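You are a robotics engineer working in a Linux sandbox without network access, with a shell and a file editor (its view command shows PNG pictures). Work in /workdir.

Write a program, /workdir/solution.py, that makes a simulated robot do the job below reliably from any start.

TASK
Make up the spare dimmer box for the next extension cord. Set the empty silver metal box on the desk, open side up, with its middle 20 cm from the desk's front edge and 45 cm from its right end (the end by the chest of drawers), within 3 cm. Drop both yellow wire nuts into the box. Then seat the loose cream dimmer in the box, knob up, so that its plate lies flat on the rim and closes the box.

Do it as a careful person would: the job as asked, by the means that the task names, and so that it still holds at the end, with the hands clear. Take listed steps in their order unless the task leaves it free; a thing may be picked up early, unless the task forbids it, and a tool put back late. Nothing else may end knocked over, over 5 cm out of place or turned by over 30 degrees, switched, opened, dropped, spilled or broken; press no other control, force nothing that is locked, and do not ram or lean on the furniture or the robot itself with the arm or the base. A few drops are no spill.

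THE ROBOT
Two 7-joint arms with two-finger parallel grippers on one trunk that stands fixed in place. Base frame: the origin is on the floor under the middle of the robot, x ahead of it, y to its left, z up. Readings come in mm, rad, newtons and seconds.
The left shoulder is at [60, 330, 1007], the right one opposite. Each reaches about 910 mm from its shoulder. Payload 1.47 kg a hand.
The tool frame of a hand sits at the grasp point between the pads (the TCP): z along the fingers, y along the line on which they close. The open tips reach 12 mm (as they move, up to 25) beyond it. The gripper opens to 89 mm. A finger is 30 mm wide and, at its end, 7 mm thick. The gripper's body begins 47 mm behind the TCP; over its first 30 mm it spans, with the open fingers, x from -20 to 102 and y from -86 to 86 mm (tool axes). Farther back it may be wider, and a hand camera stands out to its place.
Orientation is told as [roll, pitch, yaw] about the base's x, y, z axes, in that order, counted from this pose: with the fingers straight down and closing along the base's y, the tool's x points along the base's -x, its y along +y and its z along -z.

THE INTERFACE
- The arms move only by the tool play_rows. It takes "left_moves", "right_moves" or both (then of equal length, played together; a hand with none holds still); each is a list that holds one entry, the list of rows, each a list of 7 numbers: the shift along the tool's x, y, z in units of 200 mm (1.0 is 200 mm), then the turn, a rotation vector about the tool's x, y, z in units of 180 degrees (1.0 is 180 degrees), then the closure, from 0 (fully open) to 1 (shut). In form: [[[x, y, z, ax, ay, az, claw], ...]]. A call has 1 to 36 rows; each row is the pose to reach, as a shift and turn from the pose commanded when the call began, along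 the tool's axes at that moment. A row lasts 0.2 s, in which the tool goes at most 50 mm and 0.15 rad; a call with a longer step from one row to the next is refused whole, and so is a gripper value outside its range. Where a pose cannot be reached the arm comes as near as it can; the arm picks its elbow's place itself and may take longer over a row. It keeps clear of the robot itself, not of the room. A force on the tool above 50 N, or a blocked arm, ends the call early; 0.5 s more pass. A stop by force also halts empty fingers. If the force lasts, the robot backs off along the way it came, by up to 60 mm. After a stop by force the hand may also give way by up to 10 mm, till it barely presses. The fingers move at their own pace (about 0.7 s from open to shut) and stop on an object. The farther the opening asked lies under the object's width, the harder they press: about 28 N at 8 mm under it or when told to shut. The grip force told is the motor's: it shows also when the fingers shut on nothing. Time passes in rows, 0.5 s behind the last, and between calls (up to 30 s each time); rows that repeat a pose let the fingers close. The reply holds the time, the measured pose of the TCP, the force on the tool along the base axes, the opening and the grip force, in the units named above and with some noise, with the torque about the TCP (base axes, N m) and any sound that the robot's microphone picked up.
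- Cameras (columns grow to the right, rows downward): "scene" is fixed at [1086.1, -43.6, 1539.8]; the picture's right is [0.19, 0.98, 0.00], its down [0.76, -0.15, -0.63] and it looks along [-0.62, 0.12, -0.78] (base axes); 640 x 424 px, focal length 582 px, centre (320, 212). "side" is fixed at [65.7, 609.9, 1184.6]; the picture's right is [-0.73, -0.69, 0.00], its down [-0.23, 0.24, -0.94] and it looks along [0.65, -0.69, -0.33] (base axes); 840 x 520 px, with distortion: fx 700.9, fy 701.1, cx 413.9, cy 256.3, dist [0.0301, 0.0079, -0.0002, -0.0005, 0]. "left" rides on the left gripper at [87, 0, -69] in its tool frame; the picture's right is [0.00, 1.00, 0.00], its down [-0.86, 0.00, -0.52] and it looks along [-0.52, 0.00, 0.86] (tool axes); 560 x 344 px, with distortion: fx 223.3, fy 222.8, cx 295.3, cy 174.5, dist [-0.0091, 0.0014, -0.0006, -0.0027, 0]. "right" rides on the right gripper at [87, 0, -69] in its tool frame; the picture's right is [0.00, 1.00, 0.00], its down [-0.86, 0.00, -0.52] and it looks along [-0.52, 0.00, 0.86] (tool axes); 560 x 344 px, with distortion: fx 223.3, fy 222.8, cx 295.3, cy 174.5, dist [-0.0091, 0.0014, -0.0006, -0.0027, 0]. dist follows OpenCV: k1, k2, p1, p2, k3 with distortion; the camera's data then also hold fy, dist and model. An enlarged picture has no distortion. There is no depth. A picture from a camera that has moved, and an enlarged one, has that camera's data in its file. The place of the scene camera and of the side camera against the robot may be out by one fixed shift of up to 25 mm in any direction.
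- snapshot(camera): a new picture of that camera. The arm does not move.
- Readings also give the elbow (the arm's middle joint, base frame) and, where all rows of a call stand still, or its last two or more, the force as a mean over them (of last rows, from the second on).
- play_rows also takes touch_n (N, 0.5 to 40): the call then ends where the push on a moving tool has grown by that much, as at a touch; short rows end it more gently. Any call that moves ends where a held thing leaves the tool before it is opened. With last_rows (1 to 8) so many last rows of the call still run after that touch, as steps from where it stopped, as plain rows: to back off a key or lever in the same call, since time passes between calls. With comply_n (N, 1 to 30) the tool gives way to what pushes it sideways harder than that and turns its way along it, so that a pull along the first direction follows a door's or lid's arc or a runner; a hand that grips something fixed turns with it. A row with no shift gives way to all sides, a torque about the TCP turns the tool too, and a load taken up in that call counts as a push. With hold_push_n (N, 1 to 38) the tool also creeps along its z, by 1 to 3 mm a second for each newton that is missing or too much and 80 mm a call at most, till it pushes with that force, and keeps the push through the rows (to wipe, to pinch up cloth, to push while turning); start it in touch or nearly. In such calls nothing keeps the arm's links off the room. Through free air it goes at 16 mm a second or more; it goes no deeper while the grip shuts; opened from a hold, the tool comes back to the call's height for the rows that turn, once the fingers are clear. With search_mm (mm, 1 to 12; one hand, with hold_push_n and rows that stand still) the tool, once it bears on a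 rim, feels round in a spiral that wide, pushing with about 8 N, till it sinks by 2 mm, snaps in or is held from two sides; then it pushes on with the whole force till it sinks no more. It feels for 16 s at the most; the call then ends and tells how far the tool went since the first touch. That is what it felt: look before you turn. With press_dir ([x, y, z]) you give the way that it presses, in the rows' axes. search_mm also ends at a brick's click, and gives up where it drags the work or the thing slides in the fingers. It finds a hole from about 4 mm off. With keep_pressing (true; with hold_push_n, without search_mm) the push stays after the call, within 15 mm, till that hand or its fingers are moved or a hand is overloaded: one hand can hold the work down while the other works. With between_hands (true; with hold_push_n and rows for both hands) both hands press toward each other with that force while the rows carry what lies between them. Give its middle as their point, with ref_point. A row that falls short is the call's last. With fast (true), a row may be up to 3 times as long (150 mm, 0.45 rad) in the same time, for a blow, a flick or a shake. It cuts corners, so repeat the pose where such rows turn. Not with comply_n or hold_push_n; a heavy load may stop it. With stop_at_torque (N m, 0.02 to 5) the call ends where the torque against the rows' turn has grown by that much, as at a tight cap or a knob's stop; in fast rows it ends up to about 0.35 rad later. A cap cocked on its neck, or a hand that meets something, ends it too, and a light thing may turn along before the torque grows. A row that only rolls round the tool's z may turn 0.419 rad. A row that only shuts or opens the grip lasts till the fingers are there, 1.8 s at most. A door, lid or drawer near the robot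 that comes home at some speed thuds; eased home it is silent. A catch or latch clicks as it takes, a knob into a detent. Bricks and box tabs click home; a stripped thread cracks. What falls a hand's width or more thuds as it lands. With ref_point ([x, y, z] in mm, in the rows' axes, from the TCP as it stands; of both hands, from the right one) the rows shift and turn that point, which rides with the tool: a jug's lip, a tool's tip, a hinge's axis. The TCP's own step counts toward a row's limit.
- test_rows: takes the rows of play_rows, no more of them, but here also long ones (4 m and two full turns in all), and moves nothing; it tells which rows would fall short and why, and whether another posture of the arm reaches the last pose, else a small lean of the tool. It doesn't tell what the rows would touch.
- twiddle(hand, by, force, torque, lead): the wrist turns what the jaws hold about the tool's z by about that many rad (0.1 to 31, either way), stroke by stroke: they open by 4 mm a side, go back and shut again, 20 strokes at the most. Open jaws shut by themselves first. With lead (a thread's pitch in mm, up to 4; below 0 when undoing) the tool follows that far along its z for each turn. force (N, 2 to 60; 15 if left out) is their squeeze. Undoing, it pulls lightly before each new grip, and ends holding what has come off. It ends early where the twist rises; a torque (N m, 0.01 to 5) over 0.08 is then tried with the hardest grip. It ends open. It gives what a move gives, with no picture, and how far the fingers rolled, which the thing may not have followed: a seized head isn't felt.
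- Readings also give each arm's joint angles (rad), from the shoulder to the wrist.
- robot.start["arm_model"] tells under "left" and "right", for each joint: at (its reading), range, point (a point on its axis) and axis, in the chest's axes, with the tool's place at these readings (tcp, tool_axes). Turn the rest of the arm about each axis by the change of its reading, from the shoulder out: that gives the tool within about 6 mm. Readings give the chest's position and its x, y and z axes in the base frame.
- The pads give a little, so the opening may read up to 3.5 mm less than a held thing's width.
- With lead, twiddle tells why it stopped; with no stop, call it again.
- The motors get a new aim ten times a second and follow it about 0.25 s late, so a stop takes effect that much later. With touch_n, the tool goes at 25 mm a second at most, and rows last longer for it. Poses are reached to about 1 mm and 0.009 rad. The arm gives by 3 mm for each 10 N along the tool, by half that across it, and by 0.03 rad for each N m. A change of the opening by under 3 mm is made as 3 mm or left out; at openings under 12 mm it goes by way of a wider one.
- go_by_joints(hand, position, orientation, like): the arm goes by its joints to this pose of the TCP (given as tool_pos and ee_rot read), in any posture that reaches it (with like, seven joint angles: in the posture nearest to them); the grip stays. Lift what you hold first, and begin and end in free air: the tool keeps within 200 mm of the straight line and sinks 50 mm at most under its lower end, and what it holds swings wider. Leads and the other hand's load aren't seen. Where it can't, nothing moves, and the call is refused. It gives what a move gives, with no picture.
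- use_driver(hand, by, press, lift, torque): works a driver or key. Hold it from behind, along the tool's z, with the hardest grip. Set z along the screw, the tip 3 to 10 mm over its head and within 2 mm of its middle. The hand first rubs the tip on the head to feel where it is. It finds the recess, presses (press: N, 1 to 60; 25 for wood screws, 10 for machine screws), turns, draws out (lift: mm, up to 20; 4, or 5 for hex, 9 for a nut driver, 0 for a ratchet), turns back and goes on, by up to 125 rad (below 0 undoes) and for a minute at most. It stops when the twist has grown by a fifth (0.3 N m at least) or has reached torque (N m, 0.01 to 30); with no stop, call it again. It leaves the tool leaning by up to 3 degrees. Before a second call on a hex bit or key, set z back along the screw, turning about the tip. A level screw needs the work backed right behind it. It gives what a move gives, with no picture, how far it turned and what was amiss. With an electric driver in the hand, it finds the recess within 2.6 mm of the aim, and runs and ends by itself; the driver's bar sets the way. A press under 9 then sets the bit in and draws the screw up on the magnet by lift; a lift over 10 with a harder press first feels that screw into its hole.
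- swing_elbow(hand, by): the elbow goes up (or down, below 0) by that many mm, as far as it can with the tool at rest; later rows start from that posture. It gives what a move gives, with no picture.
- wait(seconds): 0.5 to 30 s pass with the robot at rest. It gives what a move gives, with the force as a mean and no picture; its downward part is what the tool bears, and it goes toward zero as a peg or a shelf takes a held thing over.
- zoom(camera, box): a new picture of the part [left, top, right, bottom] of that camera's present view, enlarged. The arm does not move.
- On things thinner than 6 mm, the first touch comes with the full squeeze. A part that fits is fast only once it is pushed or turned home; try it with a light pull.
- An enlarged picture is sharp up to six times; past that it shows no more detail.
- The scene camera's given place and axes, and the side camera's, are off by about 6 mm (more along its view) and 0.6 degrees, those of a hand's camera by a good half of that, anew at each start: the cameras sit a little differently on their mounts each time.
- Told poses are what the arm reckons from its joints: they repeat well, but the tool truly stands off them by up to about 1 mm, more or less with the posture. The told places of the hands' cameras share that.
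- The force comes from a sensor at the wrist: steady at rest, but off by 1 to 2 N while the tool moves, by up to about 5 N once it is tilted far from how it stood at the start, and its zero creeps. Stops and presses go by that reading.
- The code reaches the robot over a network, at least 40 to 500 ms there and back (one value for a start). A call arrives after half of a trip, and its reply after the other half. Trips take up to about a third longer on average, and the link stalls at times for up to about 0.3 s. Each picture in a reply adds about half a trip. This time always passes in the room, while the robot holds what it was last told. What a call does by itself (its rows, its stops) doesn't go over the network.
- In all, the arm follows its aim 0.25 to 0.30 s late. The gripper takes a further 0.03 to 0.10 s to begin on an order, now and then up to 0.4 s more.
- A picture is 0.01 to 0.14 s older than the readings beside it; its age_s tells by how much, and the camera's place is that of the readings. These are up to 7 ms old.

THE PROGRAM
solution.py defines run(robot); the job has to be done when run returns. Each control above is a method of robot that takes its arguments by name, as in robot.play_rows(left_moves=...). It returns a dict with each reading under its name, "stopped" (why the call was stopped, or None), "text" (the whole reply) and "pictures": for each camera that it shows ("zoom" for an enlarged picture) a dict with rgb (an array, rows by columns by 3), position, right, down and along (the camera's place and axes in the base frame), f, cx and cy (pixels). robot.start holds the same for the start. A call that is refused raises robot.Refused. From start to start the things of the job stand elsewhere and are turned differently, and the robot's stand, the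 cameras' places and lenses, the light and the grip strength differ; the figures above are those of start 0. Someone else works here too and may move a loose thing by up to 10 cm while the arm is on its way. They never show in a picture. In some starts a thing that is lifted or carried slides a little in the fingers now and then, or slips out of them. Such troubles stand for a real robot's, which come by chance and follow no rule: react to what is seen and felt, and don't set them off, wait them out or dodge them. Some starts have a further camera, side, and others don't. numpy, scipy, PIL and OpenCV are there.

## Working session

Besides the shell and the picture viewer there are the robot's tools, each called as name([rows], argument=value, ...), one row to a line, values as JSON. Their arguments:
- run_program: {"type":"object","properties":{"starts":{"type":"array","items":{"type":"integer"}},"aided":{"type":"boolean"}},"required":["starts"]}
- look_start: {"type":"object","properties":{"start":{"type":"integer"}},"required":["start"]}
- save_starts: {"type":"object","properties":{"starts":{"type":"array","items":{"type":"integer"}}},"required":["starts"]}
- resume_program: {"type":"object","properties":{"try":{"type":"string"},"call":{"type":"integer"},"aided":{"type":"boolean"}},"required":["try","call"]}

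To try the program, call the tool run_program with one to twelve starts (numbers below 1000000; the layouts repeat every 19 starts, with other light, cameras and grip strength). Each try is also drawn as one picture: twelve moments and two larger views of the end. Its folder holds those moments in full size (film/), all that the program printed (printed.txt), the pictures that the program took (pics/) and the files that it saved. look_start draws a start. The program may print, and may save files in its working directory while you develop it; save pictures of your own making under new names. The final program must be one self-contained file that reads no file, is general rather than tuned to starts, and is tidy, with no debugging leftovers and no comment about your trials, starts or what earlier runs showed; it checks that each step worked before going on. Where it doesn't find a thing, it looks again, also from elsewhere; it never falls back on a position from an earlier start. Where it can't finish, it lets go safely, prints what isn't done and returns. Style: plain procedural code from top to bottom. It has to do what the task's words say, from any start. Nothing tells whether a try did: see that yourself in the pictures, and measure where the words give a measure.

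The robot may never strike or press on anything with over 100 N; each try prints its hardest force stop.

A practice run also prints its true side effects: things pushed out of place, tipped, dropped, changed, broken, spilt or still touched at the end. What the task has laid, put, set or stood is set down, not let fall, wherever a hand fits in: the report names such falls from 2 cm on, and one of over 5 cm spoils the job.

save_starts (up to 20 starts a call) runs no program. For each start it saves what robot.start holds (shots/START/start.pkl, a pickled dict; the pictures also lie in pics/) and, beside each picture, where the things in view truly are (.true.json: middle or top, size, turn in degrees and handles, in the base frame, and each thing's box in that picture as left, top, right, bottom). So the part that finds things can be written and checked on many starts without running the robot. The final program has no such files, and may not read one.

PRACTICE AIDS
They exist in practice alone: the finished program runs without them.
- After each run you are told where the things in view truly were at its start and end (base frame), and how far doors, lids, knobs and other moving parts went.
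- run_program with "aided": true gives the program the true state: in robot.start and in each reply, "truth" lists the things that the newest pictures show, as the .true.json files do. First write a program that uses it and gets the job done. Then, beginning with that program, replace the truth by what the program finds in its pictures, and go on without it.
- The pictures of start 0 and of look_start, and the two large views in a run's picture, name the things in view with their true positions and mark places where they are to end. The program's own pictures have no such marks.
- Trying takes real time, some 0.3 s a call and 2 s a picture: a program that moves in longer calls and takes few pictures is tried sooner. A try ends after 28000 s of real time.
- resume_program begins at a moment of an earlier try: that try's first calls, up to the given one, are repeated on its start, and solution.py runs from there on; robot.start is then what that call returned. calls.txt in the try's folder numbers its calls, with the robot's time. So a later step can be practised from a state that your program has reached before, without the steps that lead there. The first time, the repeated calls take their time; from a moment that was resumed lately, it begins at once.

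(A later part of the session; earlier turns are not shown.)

View /workdir/pics/m0.png

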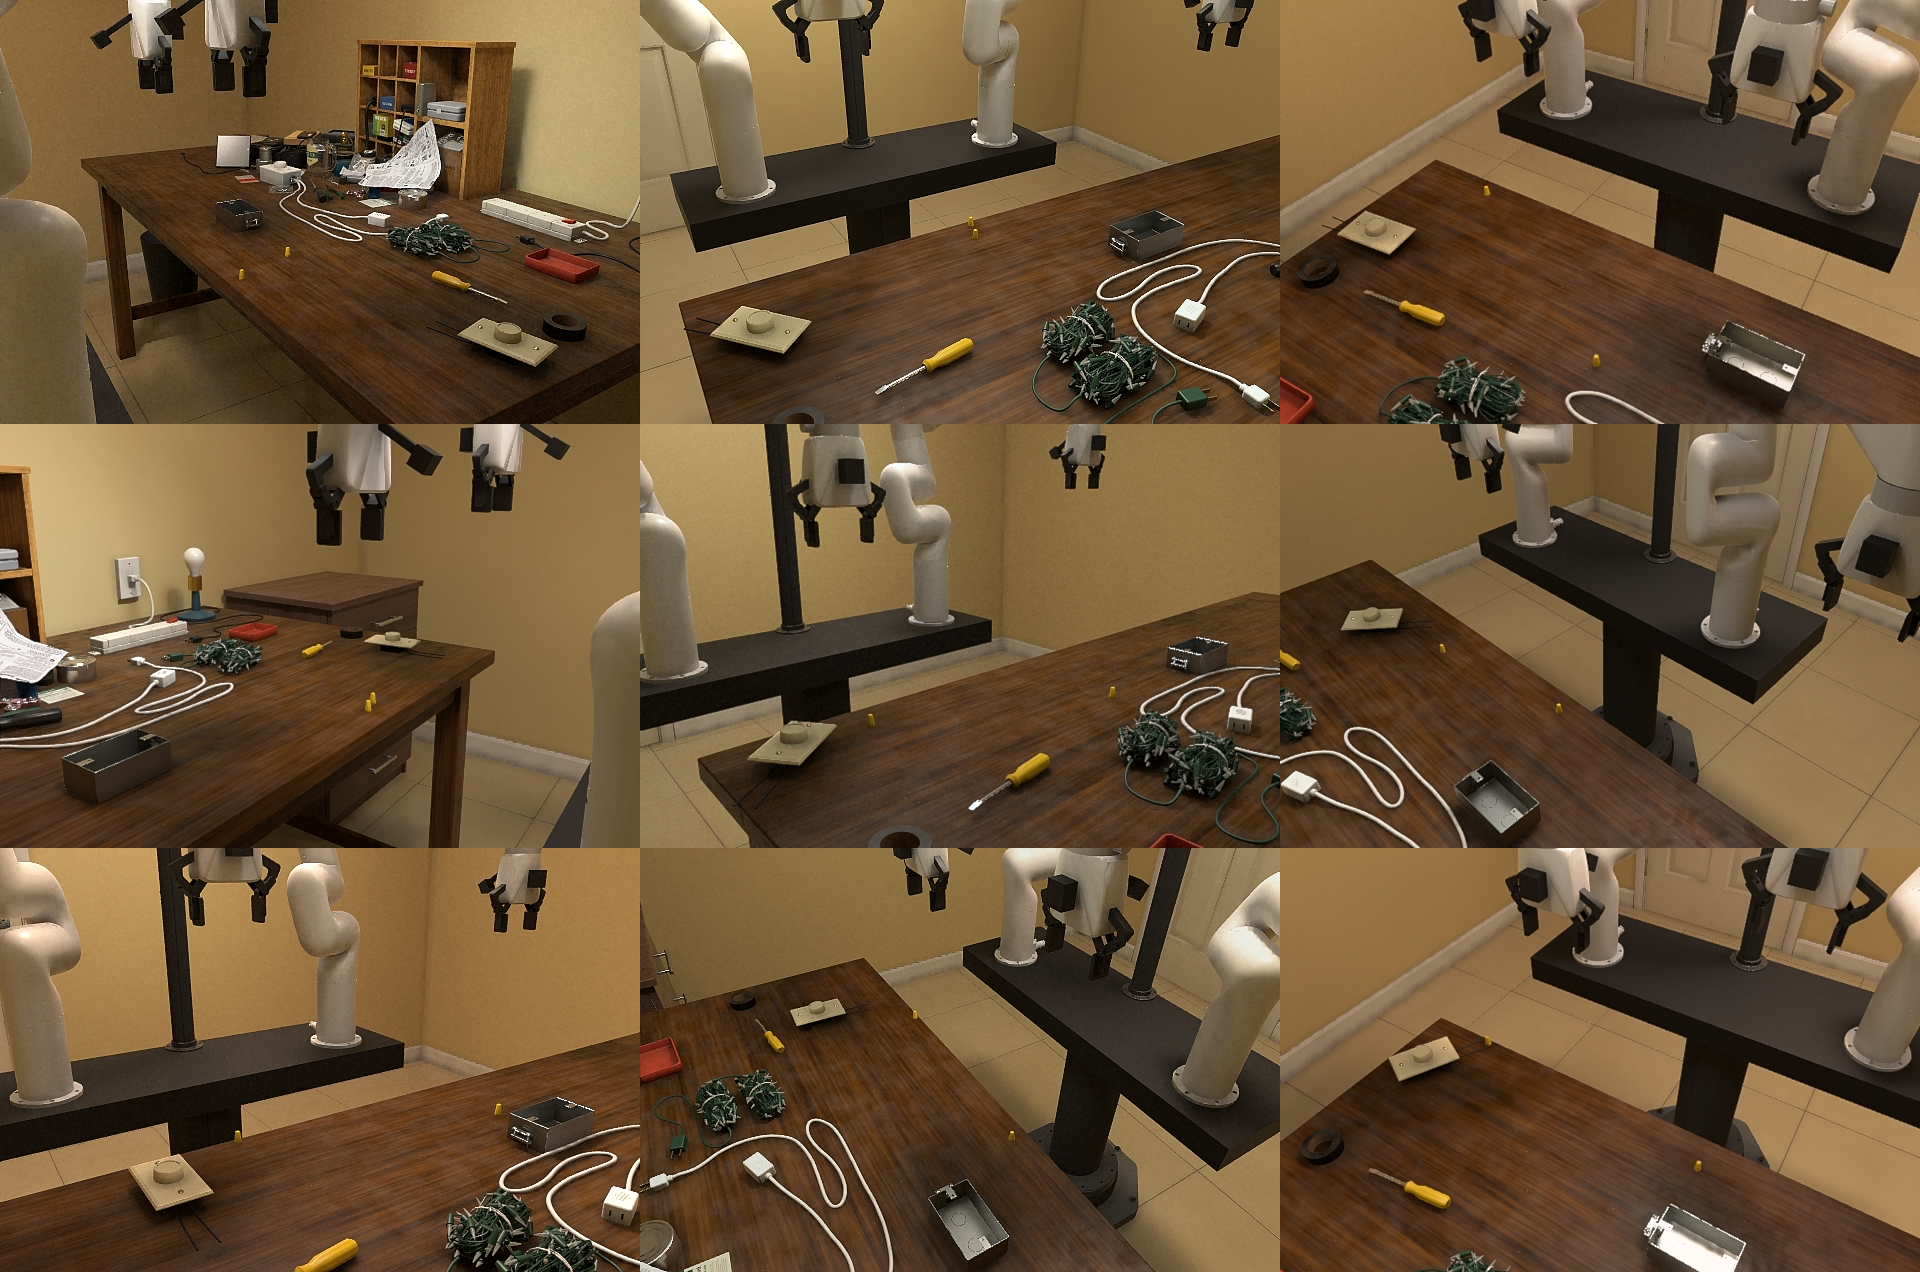

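View /workdir/pics/m1.png

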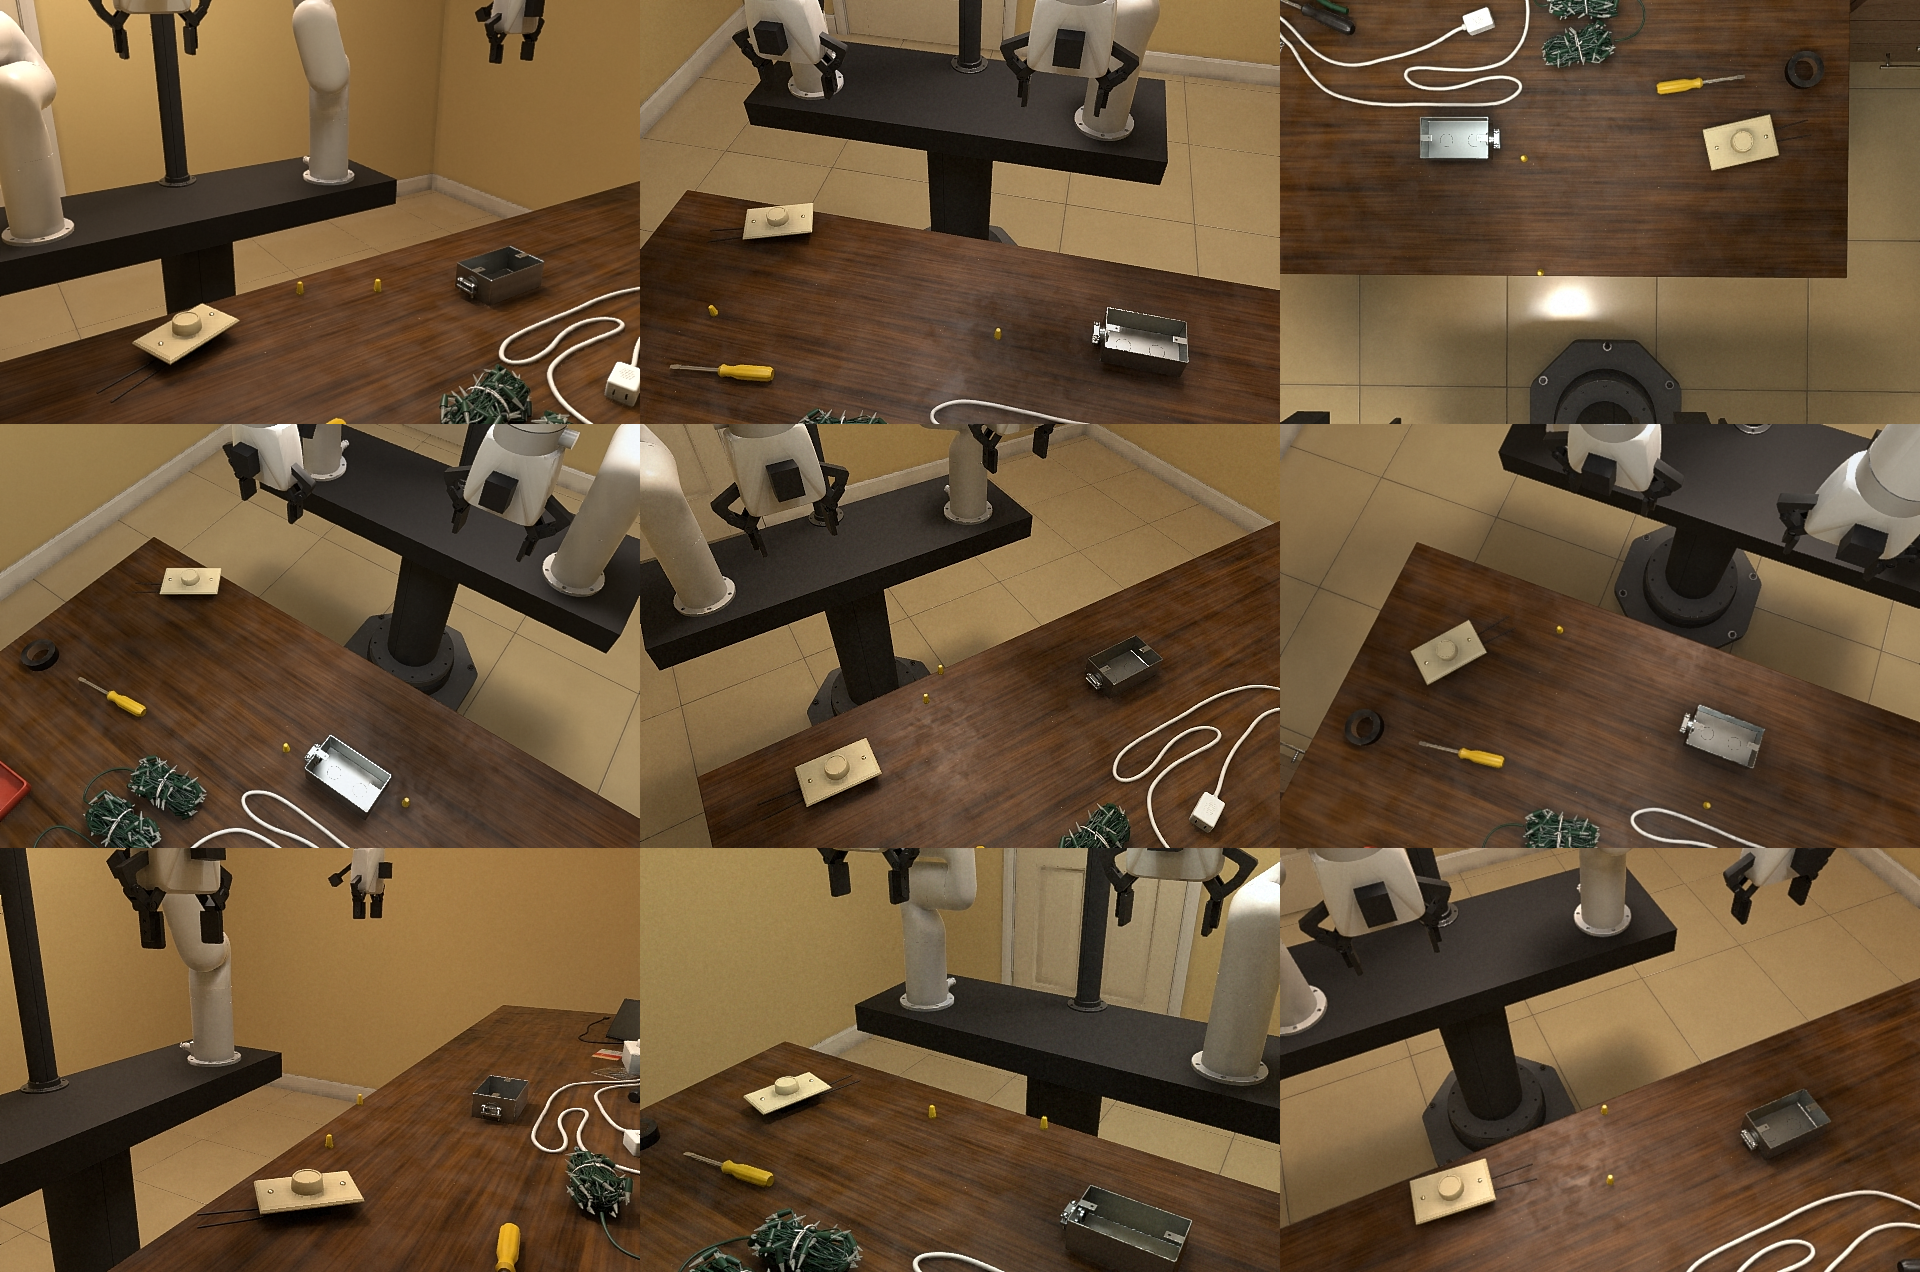

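```bash
cd /workdir; mkdir -p dev; cat > dev/lib.py <<'E'
import pickle
import numpy as np
from scipy.spatial.transform import Rotation as Rot

DOWN = np.diag([-1.0, 1.0, -1.0])
S = {}
LOG = []

def ori(yaw, pitch=0.0, roll=0.0):
    return (Rot.from_euler('z', yaw) * Rot.from_euler('y', pitch) * Rot.from_euler('x', roll)).as_matrix() @ DOWN

def init(robot):
    S['r'] = robot.start
    S['claw'] = {h: 0.0 for h in ('left', 'right')}

def pose(h):
    r = S['r']
    return np.array(r[h + '_tool_pos'], float), Rot.from_euler('xyz', r[h + '_ee_rot']).as_matrix() @ DOWN

def show(tag, h):
    r = S['r']
    print(tag, 't', r['t'], r[h + '_tool_pos'], r[h + '_ee_rot'], 'F', r[h + '_force'], 'T', r[h + '_ft_torque'], 'open', r[h + '_opening'], r[h + '_grasp_force'], r['stopped'], r[h+'_joint angles'])

def move(robot, h, p=None, R=None, claw=None, step=40.0, hold=0, tag='', **kw):
    p0, R0 = pose(h)
    p = p0 if p is None else np.array(p, float)
    R = R0 if R is None else R
    if claw is not None:
        S['claw'][h] = claw
    d = R0.T @ (p - p0)
    w = Rot.from_matrix(R0.T @ R).as_rotvec()
    n = int(max(1, np.ceil(np.linalg.norm(d) / step), np.ceil(np.linalg.norm(w) / 0.13)))
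    n = min(n, 36 - hold)
    rows = [[*(d * k / n / 200), *(w * k / n / np.pi), S['claw'][h]] for k in list(range(1, n + 1)) + [n] * hold]
    S['r'] = robot.play_rows(**{h + '_moves': [[[float(v) for v in r] for r in rows]]}, **kw)
    show(tag, h)
    return S['r']

def snap(robot, cam, tag='', box=None):
    r = robot.snapshot(camera=cam) if box is None else robot.zoom(camera=cam, box=[int(v) for v in box])
    pic = r['pictures'][cam if box is None else 'zoom']
    LOG.append((tag, cam, box, r))
    return pic

def proj(pic, P):
    d = np.asarray(P, float) - pic['position']
    z = d @ pic['along']
    return np.stack([pic['cx'] + pic['f'] * (d @ pic['right']) / z, pic['cy'] + pic.get('fy', pic['f']) * (d @ pic['down']) / z], -1)

def zoom_at(robot, cam, pic, P, half_mm, tag=''):
    u, v = proj(pic, P)
    H, W = pic['rgb'].shape[:2]
    s = pic['f'] * half_mm / ((np.asarray(P) - pic['position']) @ pic['along'])
    box = [max(0, u - s * 1.3), max(0, v - s), min(W, u + s * 1.3), min(H, v + s)]
    try:
        return snap(robot, cam, tag, box)
    except robot.Refused as e:
        print('refused', e)

def save():
    pickle.dump(LOG, open('log.pkl', 'wb'))

def thing(truth, name):
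    return [t for t in truth if t['name'] == name]
E
cat dev/lib.py > solution.py; cat >> solution.py <<'E'

def run(robot):
    init(robot)
    T = robot.start['truth']
    print(T)
    T = T['things'] if isinstance(T, dict) and 'things' in T else T
    box = np.array(thing(T, 'galvanized metal box')[0]['centre'])
    dim = np.array(thing(T, 'cream dimmer')[0]['centre'])
    for cam in ('scene', 'side'):
        zoom_at(robot, cam, robot.start['pictures'][cam], box, 70)
        zoom_at(robot, cam, robot.start['pictures'][cam], dim + [30, 0, 0], 90)
    r = move(robot, 'left', box + [0, 0, 130], ori(0, 0.55))
    print(r['text'], r.keys(), r['pictures'].keys())
    pic = snap(robot, 'left')
    z = zoom_at(robot, 'left', pic, box, 70)
    print({k: (v if k != 'rgb' else v.shape) for k, v in z.items()}, LOG[-1][3]['text'], LOG[-1][2])
    move(robot, 'right', dim + [0, 0, 130], ori(0, 0.55))
    pic = snap(robot, 'right')
    zoom_at(robot, 'right', pic, dim, 90)
    move(robot, 'right', dim + [0, 120, 70], ori(-1.4, -0.5))
    pic = snap(robot, 'right')
    zoom_at(robot, 'right', pic, dim + [30, 0, 0], 80)
    z = snap(robot, 'right', box=[0, 0, 560, 344])
    print({k: (v if k != 'rgb' else v.shape) for k, v in z.items()})
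    z = snap(robot, 'right', box=[100, 0, 444, 344])
    print({k: (v if k != 'rgb' else v.shape) for k, v in z.items()})
    save()
E
```

```text
(no output)
```

run_program(starts=[0], aided=true)

```text
start 0: the program ran to its end; ended at 12 s after 15 calls; force stops 0; side effects: none; picture: runs/002_start0/film.png
truly, at the start (base frame, mm): galvanized metal box middle [682.0, 225.0, 780.0], turned -90.0 degrees; desk front strip top [600.0, 450.0, 760.0], turned -90.0 degrees; yellow wire nut middle [677.0, 327.0, 769.0], turned -146.0 degrees; yellow wire nut middle [467.0, -262.0, 769.0], turned 0.0 degrees; cream dimmer middle [652.0, -223.0, 773.0], turned -171.0 degrees; clamp strap middle [682.0, 166.0, 785.0], slid to 0.1 (shut 2.0, open 0.0); cream dimmer knob middle [652.0, -223.0, 794.0], turned to 0.0 degrees (shut 0.0, open 300.0); spare dimmer lead middle [722.0, -201.0, 762.0]; spare dimmer lead middle [725.0, -222.0, 762.0]
truly, at the end (base frame, mm): galvanized metal box middle [682.0, 225.0, 780.0], turned -90.0 degrees; desk front strip top [600.0, 450.0, 760.0], turned -90.0 degrees; yellow wire nut middle [677.0, 327.0, 769.0], turned -146.0 degrees; yellow wire nut middle [467.0, -262.0, 769.0], turned 0.0 degrees; cream dimmer middle [652.0, -223.0, 773.0], turned -171.0 degrees; cream dimmer knob middle [652.0, -223.0, 794.0], turned to 0.0 degrees (shut 0.0, open 300.0); second plate screw middle [693.0, -217.0, 786.0], turned to -0.0 degrees (shut 1080.0, open 0.0); first plate screw middle [611.0, -230.0, 786.0], turned to -0.0 degrees (shut 1080.0, open 0.0); spare dimmer lead middle [722.0, -201.0, 762.0]; short screwdriver middle [790.0, -168.0, 769.0], turned -82.0 degrees; near clamp screw middle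 [671.0, 166.0, 787.0], turned to -0.0 degrees (shut 720.0, open 0.0); spare dimmer lead middle [725.0, -222.0, 762.0]; clamp strap middle [682.0, 166.0, 785.0], slid to 0.1 (shut 2.0, open 0.0); far clamp screw middle [694.0, 166.0, 787.0], turned to -0.0 degrees (shut 720.0, open 0.0); string light bundle middle [846.0, 38.0, 782.0], turned -78.0 degrees; extension cord middle [820.0, 297.0, 764.0]
truly, parts that move: clamp strap slides from 2 (shut) to 0 (open) mm: 0.1 at the start, 0.1 to 0.1 on the way, 0.1 at the end; cream dimmer knob turns from 0 (shut) to 300 (open) degrees: 0 at the start, 0 to 0 on the way, 0 at the end; near clamp screw turns from 720 (shut) to 0 (open) degrees: -0 at the start, -0 to -0 on the way, -0 at the end; far clamp screw turns from 720 (shut) to 0 (open) degrees: -0 at the start, -0 to -0 on the way, -0 at the end; first plate screw turns from 1080 (shut) to 0 (open) degrees: -0 at the start, -0 to -0 on the way, -0 at the end; second plate screw turns from 1080 (shut) to 0 (open) degrees: -0 at the start, -0 to -0 on the way, -0 at the end
.02, -0.08, -0.01]
left_opening: 88.7
left_grasp_force: 0.0
left_joint angles: [0.19, 1.089, -0.183, 0.447, 0.215, 2.054, -3.018]
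left_elbow: [339.9, 286.1, 1097.0]
left hand out of reach, approached as far as the arm can: row 6 (row 6: the arm is stretched; short by 12.0 mm and 0.017 rad)
right_tool_pos: [430.1, -171.3, 1067.8]
right_ee_rot: [0.0, -0.002, 0.0]
right_force: [0.1, 0.2, 0.3]
right_ft_torque: [-0.02, 0.01, 0.01]
right_opening: 88.7
right_grasp_force: 0.0
right_joint angles: [1.468, -0.442, -0.857, 2.009, -0.333, 1.438, -2.435]
right_elbow: [90.1, -427.9, 1287.0]
left joints allow a turn about the tool's z of: [0.0, -6.109]
chest position: [-0.1, 0.2, 1007.1]
chest axes: [[1.0, 0.0, 0.0], [0.0, 1.0, 0.0], [0.0, 0.0, 1.0]] dict_keys(['stopped', 'text', 't', 'left_tool_pos', 'left_ee_rot', 'left_force', 'left_ft_torque', 'left_opening', 'left_grasp_force', 'left_joint angles', 'left_elbow', 'left hand out of reach, approached as far as the arm can', 'right_tool_pos', 'right_ee_rot', 'right_force', 'right_ft_torque', 'right_opening', 'right_grasp_force', 'right_joint angles', 'right_elbow', "left joints allow a turn about the tool's z of", 'chest position', 'chest axes', 'truth', 'pictures']) dict_keys([])
{'position': array([ 589.4,  226.5, 1033.3]), 'right': array([1.9e-03, 1.0e+00, 4.0e-04]), 'down': array([ 0.9951, -0.0019,  0.0992]), 'along': array([ 9.920e-02,  3.000e-04, -9.951e-01]), 'f': 634.5, 'cx': 284.0, 'cy': 9.8, 'age_s': 0.073, 'rgb': (344, 560, 3)} 2.84 times; it has an f, cx and cy of its own [np.float64(216.34388209758055), np.float64(171.86883244820876), np.float64(371.919761408924), np.float64(291.5425857646268)]
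 t 6.8 [628.7, -218.1, 919.9] [-0.002, 0.492, 0.001] F [0.4, -0.4, 0.0] T [0.06, 0.03, 0.02] open 88.7 0.1 None [0.201, 1.152, -0.222, 0.377, 0.265, 2.11, -3.005]
 t 10.9 [652.1, -101.7, 843.2] [0.003, -0.498, -1.403] F [-0.3, -0.1, 0.2] T [0.07, -0.06, 0.04] open 88.7 0.1 None [0.93, 0.946, -0.668, 1.216, 0.052, 1.25, -1.302]
{'position': array([632.7,   5. , 862.6]), 'right': array([0.9854, 0.1701, 0.0016]), 'down': array([ 0.0843, -0.4967,  0.8638]), 'along': array([ 0.1478, -0.8511, -0.5038]), 'f': 218.3, 'cx': 290.9, 'cy': 173.7, 'age_s': 0.107, 'rgb': (344, 560, 3)}
{'position': array([632.7,   5. , 862.6]), 'right': array([0.9854, 0.1702, 0.0016]), 'down': array([ 0.0843, -0.4967,  0.8638]), 'along': array([ 0.1478, -0.8511, -0.5038]), 'f': 219.9, 'cx': 293.1, 'cy': 173.9, 'age_s': 0.097, 'rgb': (344, 560, 3)}
```

```bash
cd /workdir; ls runs/002_start0 runs/002_start0/pics; cat runs/002_start0/calls.txt; cat > mont.py <<'E'
import sys,glob
from PIL import Image, ImageDraw
def mont(files,out,cols=3,w=None):
    ims=[Image.open(f).convert('RGB') for f in files]
    if w: ims=[i.resize((w,int(i.height*w/i.width)),Image.LANCZOS) for i in ims]
    W=max(i.width for i in ims);H=max(i.height for i in ims)
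    M=Image.new('RGB',(W*min(cols,len(ims)),H*((len(ims)+cols-1)//cols)))
    for k,(i,f) in enumerate(zip(ims,files)):
        ImageDraw.Draw(i).text((3,3),'/'.join(f.split('/')[-3:]),fill=(0,255,0))
        M.paste(i,(W*(k%cols),H*(k//cols)))
    M.save(out)
if __name__=='__main__':
    mont(sys.argv[3:],'pics/m.png',int(sys.argv[1]),int(sys.argv[2]) or None)
E
python3 mont.py 3 640 $(ls runs/002_start0/pics/*.png | grep -v 000_ | head -12)
```

```text
runs/002_start0:
calls.txt
film
film.png
log.pkl
pics
printed.txt
solution.py

runs/002_start0/pics:
000_left.json
000_left.png
000_right.json
000_right.png
000_scene.json
000_scene.png
000_side.json
000_side.png
001_zoom.json
001_zoom.png
002_zoom.json
002_zoom.png
003_zoom.json
003_zoom.png
004_zoom.json
004_zoom.png
006_left.json
006_left.png
007_zoom.json
007_zoom.png
010_right.json
010_right.png
011_zoom.json
011_zoom.png
013_right.json
013_right.png
014_zoom.json
014_zoom.png
015_zoom.json
015_zoom.png
016_zoom.json
016_zoom.png
1 0.2 s zoom
2 0.4 s zoom
3 0.7 s zoom
4 1.0 s zoom
5 3.7 s play_rows
6 3.9 s snapshot
7 4.2 s zoom
8 6.8 s play_rows
9 7.0 s snapshot
10 7.3 s zoom
11 10.9 s play_rows
12 11.1 s snapshot
13 11.3 s zoom
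14 11.6 s zoom
15 11.9 s zoom
```

View /workdir/pics/m.png

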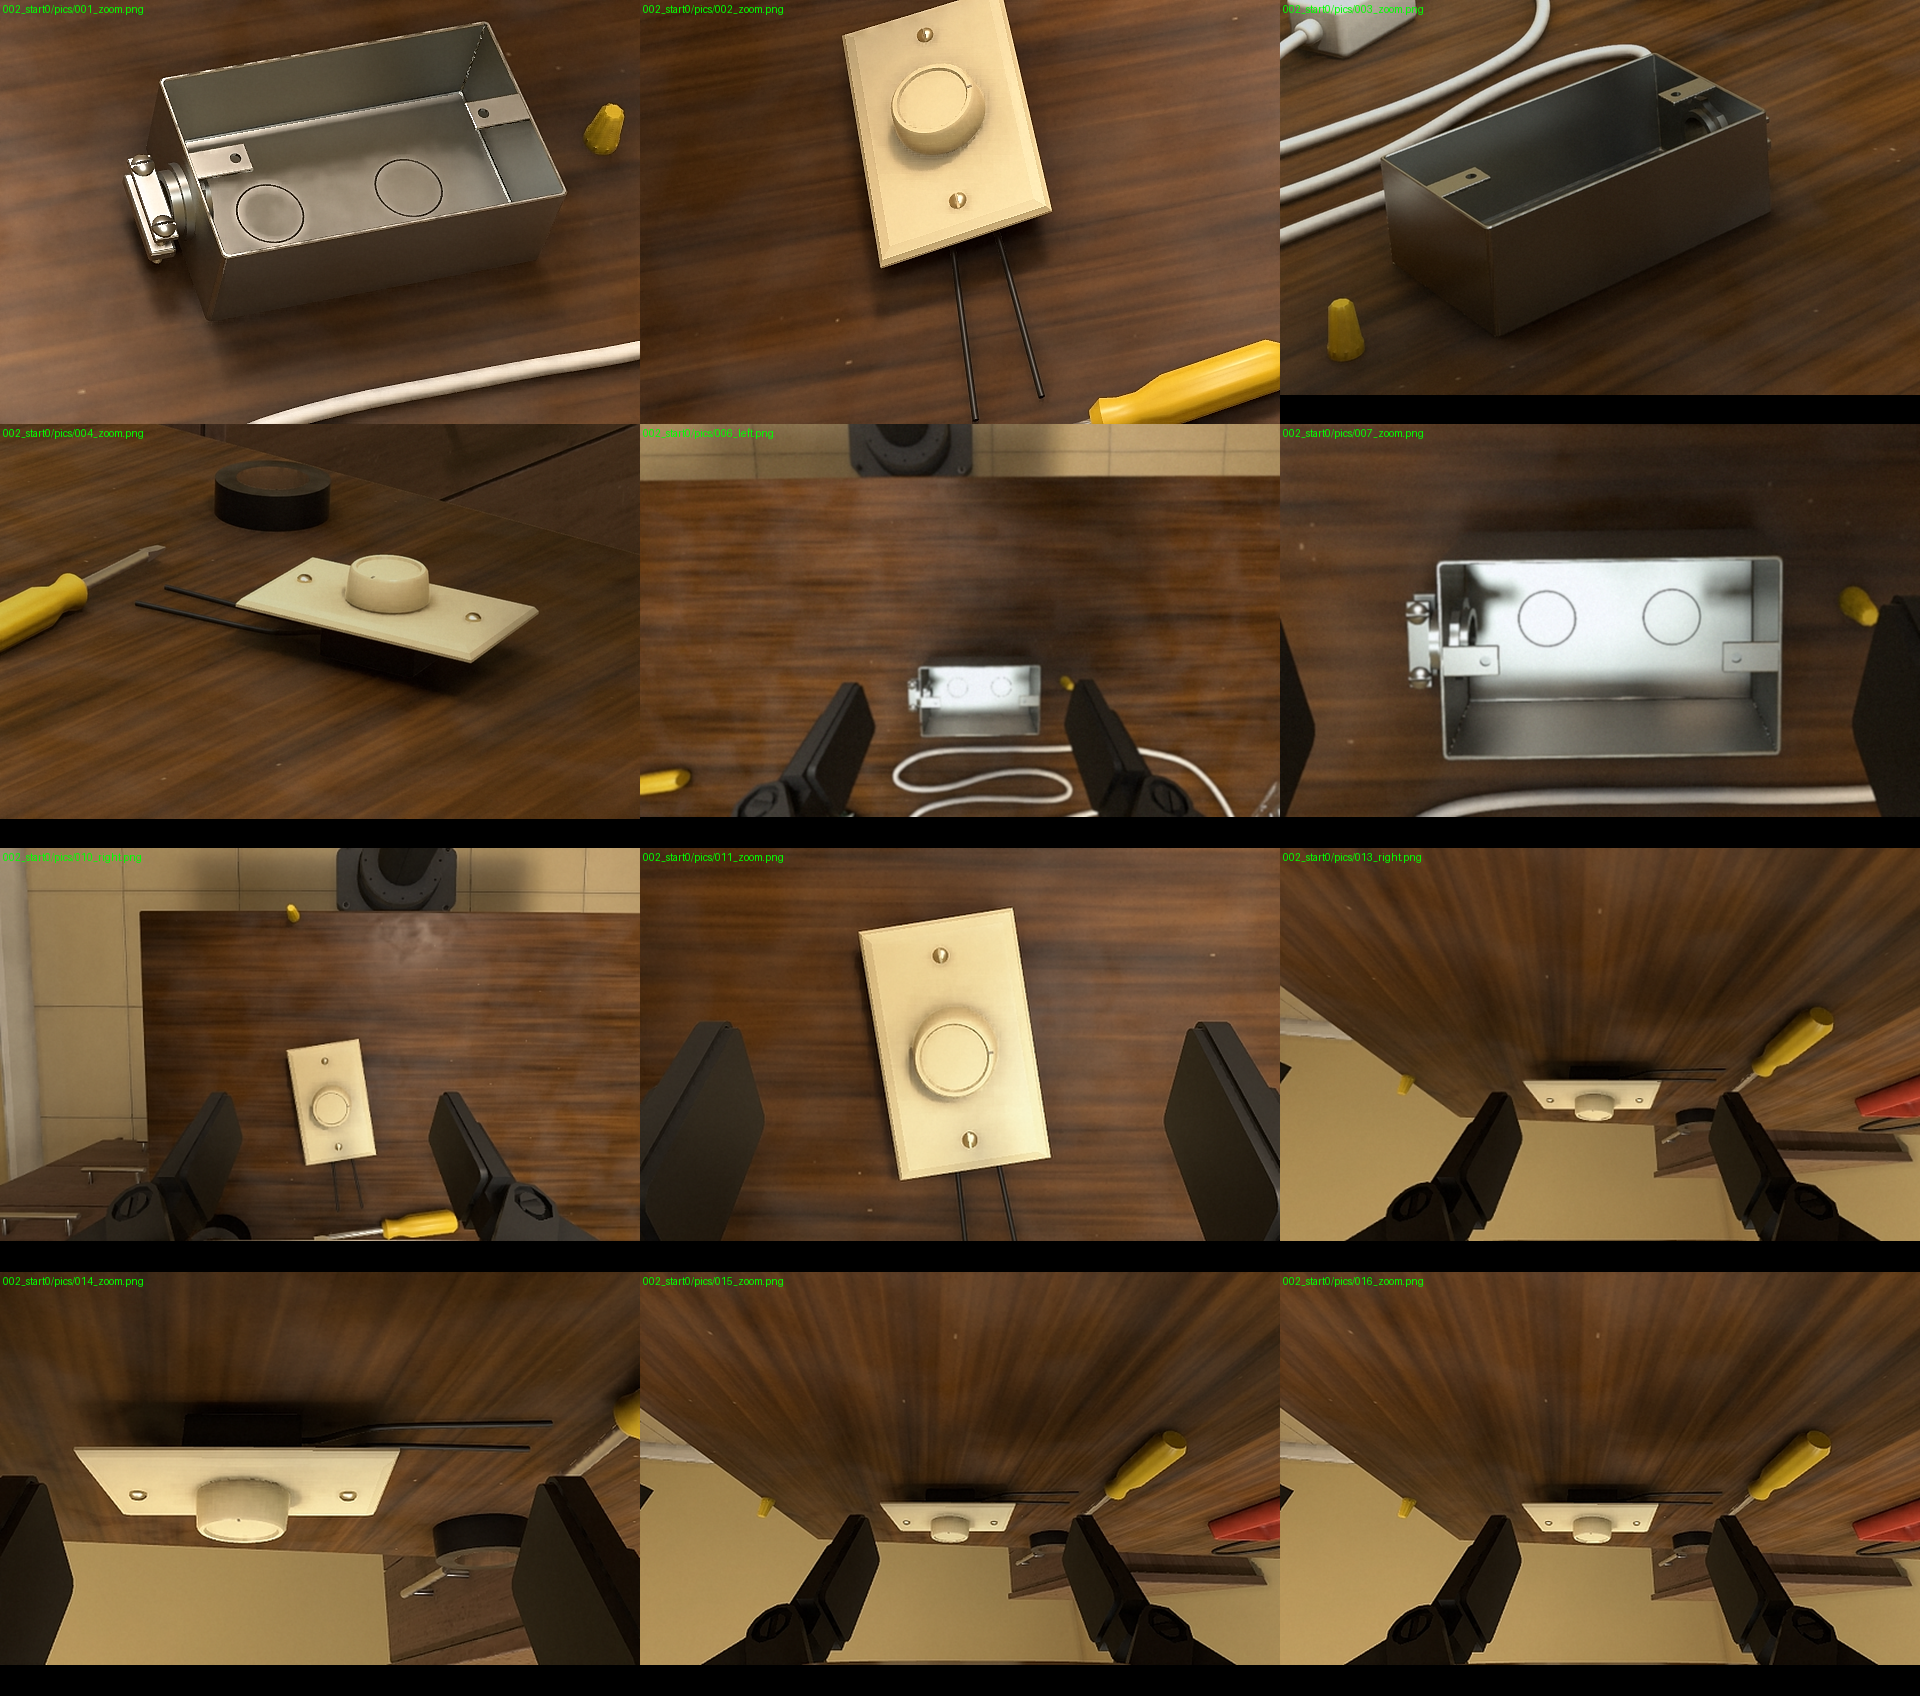

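```bash
cd /workdir; cat > dev/kin.py <<'E'
import pickle, numpy as np
from scipy.spatial.transform import Rotation as Rot
from scipy.optimize import least_squares
import sys; sys.path.insert(0,'dev')
from lib import ori
st=pickle.load(open('shots/0/start.pkl','rb'))
def fk(m,q):
    R=np.eye(3);t=np.zeros(3)
    for a,p,dq in zip(m['axis'],m['point'],np.array(q)-m['at']):
        r=Rot.from_rotvec(np.array(a)*dq).as_matrix();p=np.array(p)
        t=t+R@(p-r@p);R=R@r
    return R@m['tcp']+t+[0,0,1007],R@np.array(m['tool_axes']).T
def ik(h,p,R,q0):
    m=st['arm_model'][h];lo,hi=np.array(m['range']).T
    def f(q):
        a,B=fk(m,q);return np.r_[a-p,200*Rot.from_matrix(R.T@B).as_rotvec(),0.05*(q-q0)]
    r=least_squares(f,q0,bounds=(lo,hi));return r.x,np.linalg.norm(r.fun[:6])
if __name__=='__main__':
    m=st['arm_model']['right'];P=np.array(m['point'])
    print(np.linalg.norm(P[3]-P[1]),np.linalg.norm(P[4]-P[3]),P[6]-P[5],m['tcp']-P[6])
    print(fk(m,[0.201, 1.152, -0.222, 0.377, 0.265, 2.11, -3.005]))
    for z in (780,830,900,1000):
      for tilt in (0,0.2,0.35,0.5,0.7):
        for r in range(600,950,5):
            q,e=ik('right',np.array([60+r,-330,z]),ori(np.pi,tilt),np.array([0,0.9,0,0.9,0,1.2,0.]))
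            if e>1 or q[3]<0.5: break
        print(z,tilt,r,q.round(2),round(e,1))
E
python3 dev/kin.py
cat dev/lib.py > solution.py; cat >> solution.py <<'E'

def tr(r):
    for t in r['truth']:
        if t['name'] in ('cream dimmer', 'spare dimmer lead', 'galvanized metal box'):
            print('    ', {k: v for k, v in t.items() if k != 'box'})

def run(robot):
    init(robot)
    T = robot.start['truth']
    d = thing(T, 'cream dimmer')[0]
    dim = np.array(d['centre'])
    h = 'right'
    move(robot, h, [560, -100, 900], ori(-1.6))
    move(robot, h, [560, -100, 800], ori(-np.pi))
    for c in (0, 0.1, 0.2, 0.25, 0.3, 0.5, 0.7, 0.85, 1.0):
        move(robot, h, [560, -100, 792], ori(-np.pi), hold=1)
        move(robot, h, [560, -100, 792], ori(-np.pi), claw=c, hold=3)
        move(robot, h, [560, -100, 765], ori(-np.pi), step=1.5, touch_n=3, tag='touch %.2f' % c)
    move(robot, h, [560, -100, 870], ori(-np.pi), claw=0)
    R = ori(np.radians(d['yaw']))
    move(robot, h, [dim[0], dim[1], 870], R, hold=2)
    snap(robot, h)
    move(robot, h, [dim[0], dim[1], 796], R, hold=2)
    snap(robot, h)
    move(robot, h, [dim[0], dim[1], 796], R, claw=0.35, hold=4)
    snap(robot, h)
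    for z in (830, 870, 920):
        move(robot, h, [dim[0], dim[1], z], R, hold=4, step=10)
        snap(robot, h)
        zoom_at(robot, 'side', robot.start['pictures']['side'], [dim[0] + 30, dim[1], z - 50], 100)
        tr(LOG[-1][3])
    for pit in (-0.3, -0.6):
        move(robot, h, [dim[0] - 120, dim[1], z], ori(np.radians(d['yaw']), pit), hold=4, step=20)
        snap(robot, h)
        zoom_at(robot, 'side', robot.start['pictures']['side'], [dim[0] - 100, dim[1], z - 50], 100)
        tr(LOG[-1][3])
    save()
E
```

```text
297.68348963286496 351.12769756884745 [ 57.9  49.4 -96.9] [   0.3    0.  -149.8]
(array([ 628.58719412, -218.25450786,  919.11442694]), array([[-8.81014836e-01, -2.29479368e-03, -4.73086252e-01],
       [-8.99717611e-04,  9.99994777e-01, -3.17509057e-03],
       [ 4.73090867e-01, -2.37272465e-03, -8.81011899e-01]]))
780 0 725 [ 0.    1.36 -0.01  0.4   0.01  1.38 -0.  ] 0.4
780 0.2 775 [ 0.    1.39 -0.01  0.4   0.01  1.14 -0.  ] 1.8
780 0.35 805 [ 0.    1.43 -0.01  0.4   0.01  0.96 -0.  ] 0.4
780 0.5 835 [ 0.    1.47 -0.    0.4   0.01  0.77 -0.  ] 2.3
780 0.7 860 [ 0.    1.53 -0.    0.4   0.    0.51 -0.  ] 0.0
830 0 725 [ 0.    1.29 -0.01  0.4   0.01  1.44 -0.  ] 2.5
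830 0.2 770 [ 0.    1.28 -0.    0.46  0.    1.2  -0.  ] 0.0
830 0.35 805 [ 0.    1.35 -0.01  0.4   0.01  1.04 -0.  ] 0.6
830 0.5 835 [ 0.    1.39 -0.01  0.4   0.01  0.85 -0.  ] 0.9
830 0.7 865 [ 0.    1.45 -0.    0.4   0.    0.59 -0.  ] 0.2
900 0 710 [ 0.    1.18 -0.01  0.4   0.01  1.56 -0.  ] 0.3
900 0.2 765 [ 0.    1.21 -0.01  0.4   0.01  1.32 -0.  ] 2.4
900 0.35 800 [ 0.    1.24 -0.01  0.4   0.01  1.14 -0.  ] 1.8
900 0.5 830 [ 0.    1.28 -0.01  0.4   0.01  0.96 -0.  ] 0.3
900 0.7 865 [ 0.    1.33 -0.    0.42  0.    0.69 -0.  ] 0.0
1000 0 680 [ 0.    1.02 -0.01  0.4   0.01  1.72 -0.  ] 0.7
1000 0.2 735 [ 0.    1.05 -0.01  0.4   0.01  1.49 -0.  ] 0.7
1000 0.35 775 [ 0.    1.08 -0.01  0.4   0.01  1.31 -0.  ] 0.9
1000 0.5 810 [ 0.    1.1  -0.    0.45  0.    1.1  -0.  ] 0.0
1000 0.7 855 [ 0.    1.19 -0.01  0.4   0.01  0.84 -0.  ] 2.1
```

run_program(starts=[0], aided=true)

```text
start 0: the program ran to its end; ended at 78 s after 51 calls; force stops 0; side effects: spare dimmer is still touched; picture: runs/003_start0/film.png
truly, at the start (base frame, mm): galvanized metal box middle [682.0, 225.0, 780.0], turned -90.0 degrees; desk front strip top [600.0, 450.0, 760.0], turned -90.0 degrees; yellow wire nut middle [677.0, 327.0, 769.0], turned -146.0 degrees; yellow wire nut middle [467.0, -262.0, 769.0], turned 0.0 degrees; cream dimmer middle [652.0, -223.0, 773.0], turned -171.0 degrees; clamp strap middle [682.0, 166.0, 785.0], slid to 0.1 (shut 2.0, open 0.0); cream dimmer knob middle [652.0, -223.0, 794.0], turned to 0.0 degrees (shut 0.0, open 300.0); spare dimmer lead middle [722.0, -201.0, 762.0]; spare dimmer lead middle [725.0, -222.0, 762.0]
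truly, at the end (base frame, mm): galvanized metal box middle [682.0, 225.0, 780.0], turned -90.0 degrees; desk front strip top [600.0, 450.0, 760.0], turned -90.0 degrees; yellow wire nut middle [677.0, 327.0, 769.0], turned -146.0 degrees; yellow wire nut middle [467.0, -262.0, 769.0], turned 0.0 degrees; cream dimmer middle [519.0, -226.0, 901.0], turned -171.0 degrees; cream dimmer knob middle [530.0, -224.0, 918.0], turned to 0.0 degrees (shut 0.0, open 300.0); second plate screw middle [559.0, -219.0, 888.0], turned to -0.0 degrees (shut 1080.0, open 0.0); first plate screw middle [492.0, -230.0, 935.0], turned to -0.0 degrees (shut 1080.0, open 0.0); spare dimmer lead middle [571.0, -228.0, 847.0]; spare dimmer lead middle [567.0, -208.0, 847.0]; short screwdriver middle [790.0, -168.0, 769.0], turned -82.0 degrees; electrical tape roll middle [810.0, -340.0, 769.0], turned -90.0 degrees; clamp strap middle [682.0, 166.0, 785.0], slid to 0.1 (shut 2.0, open 0.0); string light wire middle [898.0, -55.0, 766.0]; string light bundle middle [846.0, 38.0, 782.0], turned -78.0 degrees
truly, parts that move: clamp strap slides from 2 (shut) to 0 (open) mm: 0.1 at the start, 0.1 to 0.1 on the way, 0.1 at the end; cream dimmer knob turns from 0 (shut) to 300 (open) degrees: 0 at the start, 0 to 0 on the way, 0 at the end; second plate screw turns from 1080 (shut) to 0 (open) degrees: -0 at the start, -0 to -0 on the way, -0 at the end; first plate screw turns from 1080 (shut) to 0 (open) degrees: -0 at the start, -0 to -0 on the way, -0 at the end
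, 0.02, -0.01] open 68.7 27.6 None [0.911, 0.75, -1.045, 1.485, 0.66, 1.292, -0.358]
     {'name': 'galvanized metal box', 'centre': [682.0, 225.0, 780.0], 'size': [128.0, 68.0, 41.0], 'yaw': -90.0, 'tilt': 0, 'foot_top_z': [760.0, 801.0]}
     {'name': 'cream dimmer', 'centre': [652.0, -223.0, 896.0], 'size': [114.0, 69.0, 26.0], 'yaw': -171.0, 'tilt': 0, 'foot_top_z': [883.0, 909.0]}
     {'name': 'spare dimmer lead', 'centre': [724.0, -223.0, 879.0], 'corners': [[773.0, -218.0, 868.0], [773.0, -218.0, 868.0], [676.0, -228.0, 890.0], [676.0, -228.0, 890.0]], 'top_z': 890.0}
     {'name': 'spare dimmer lead', 'centre': [721.0, -202.0, 879.0], 'corners': [[769.0, -192.0, 868.0], [769.0, -192.0, 868.0], [673.0, -212.0, 890.0], [673.0, -212.0, 890.0]], 'top_z': 890.0}
 t 74.8 [532.2, -222.7, 920.2] [-0.002, -0.295, -2.985] F [0.4, -0.1, -0.7] T [0.04, 0.03, 0.0] open 68.7 27.8 None [1.108, 0.602, -1.127, 1.702, 0.487, 1.496, -0.3]
     {'name': 'galvanized metal box', 'centre': [682.0, 225.0, 780.0], 'size': [128.0, 68.0, 41.0], 'yaw': -90.0, 'tilt': 0, 'foot_top_z': [760.0, 801.0]}
     {'name': 'cream dimmer', 'centre': [525.0, -224.0, 898.0], 'size': [114.0, 69.0, 26.0], 'yaw': -171.0, 'tilt': 17, 'foot_top_z': [869.0, 927.0]}
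     {'name': 'spare dimmer lead', 'centre': [590.0, -224.0, 861.0], 'corners': [[634.0, -220.0, 838.0], [634.0, -220.0, 838.0], [546.0, -229.0, 885.0], [546.0, -229.0, 885.0]], 'top_z': 885.0}
     {'name': 'spare dimmer lead', 'centre': [587.0, -204.0, 861.0], 'corners': [[631.0, -195.0, 838.0], [631.0, -195.0, 838.0], [544.0, -213.0, 885.0], [544.0, -213.0, 885.0]], 'top_z': 885.0}
 t 77.5 [532.1, -223.6, 919.8] [-0.002, -0.602, -2.983] F [0.4, -0.4, -0.6] T [0.07, -0.01, -0.01] open 68.7 27.7 None [0.794, 0.833, -0.948, 1.285, 0.492, 1.923, -0.302]
     {'name': 'galvanized metal box', 'centre': [682.0, 225.0, 780.0], 'size': [128.0, 68.0, 41.0], 'yaw': -90.0, 'tilt': 0, 'foot_top_z': [760.0, 801.0]}
     {'name': 'cream dimmer', 'centre': [519.0, -226.0, 901.0], 'size': [114.0, 69.0, 26.0], 'yaw': -171.0, 'tilt': 35, 'foot_top_z': [858.0, 944.0]}
     {'name': 'spare dimmer lead', 'centre': [571.0, -228.0, 847.0], 'corners': [[607.0, -225.0, 813.0], [607.0, -225.0, 813.0], [535.0, -231.0, 883.0], [535.0, -231.0, 883.0]], 'top_z': 883.0}
     {'name': 'spare dimmer lead', 'centre': [567.0, -208.0, 847.0], 'corners': [[603.0, -200.0, 812.0], [603.0, -200.0, 812.0], [533.0, -215.0, 883.0], [533.0, -215.0, 883.0]], 'top_z': 883.0}
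```

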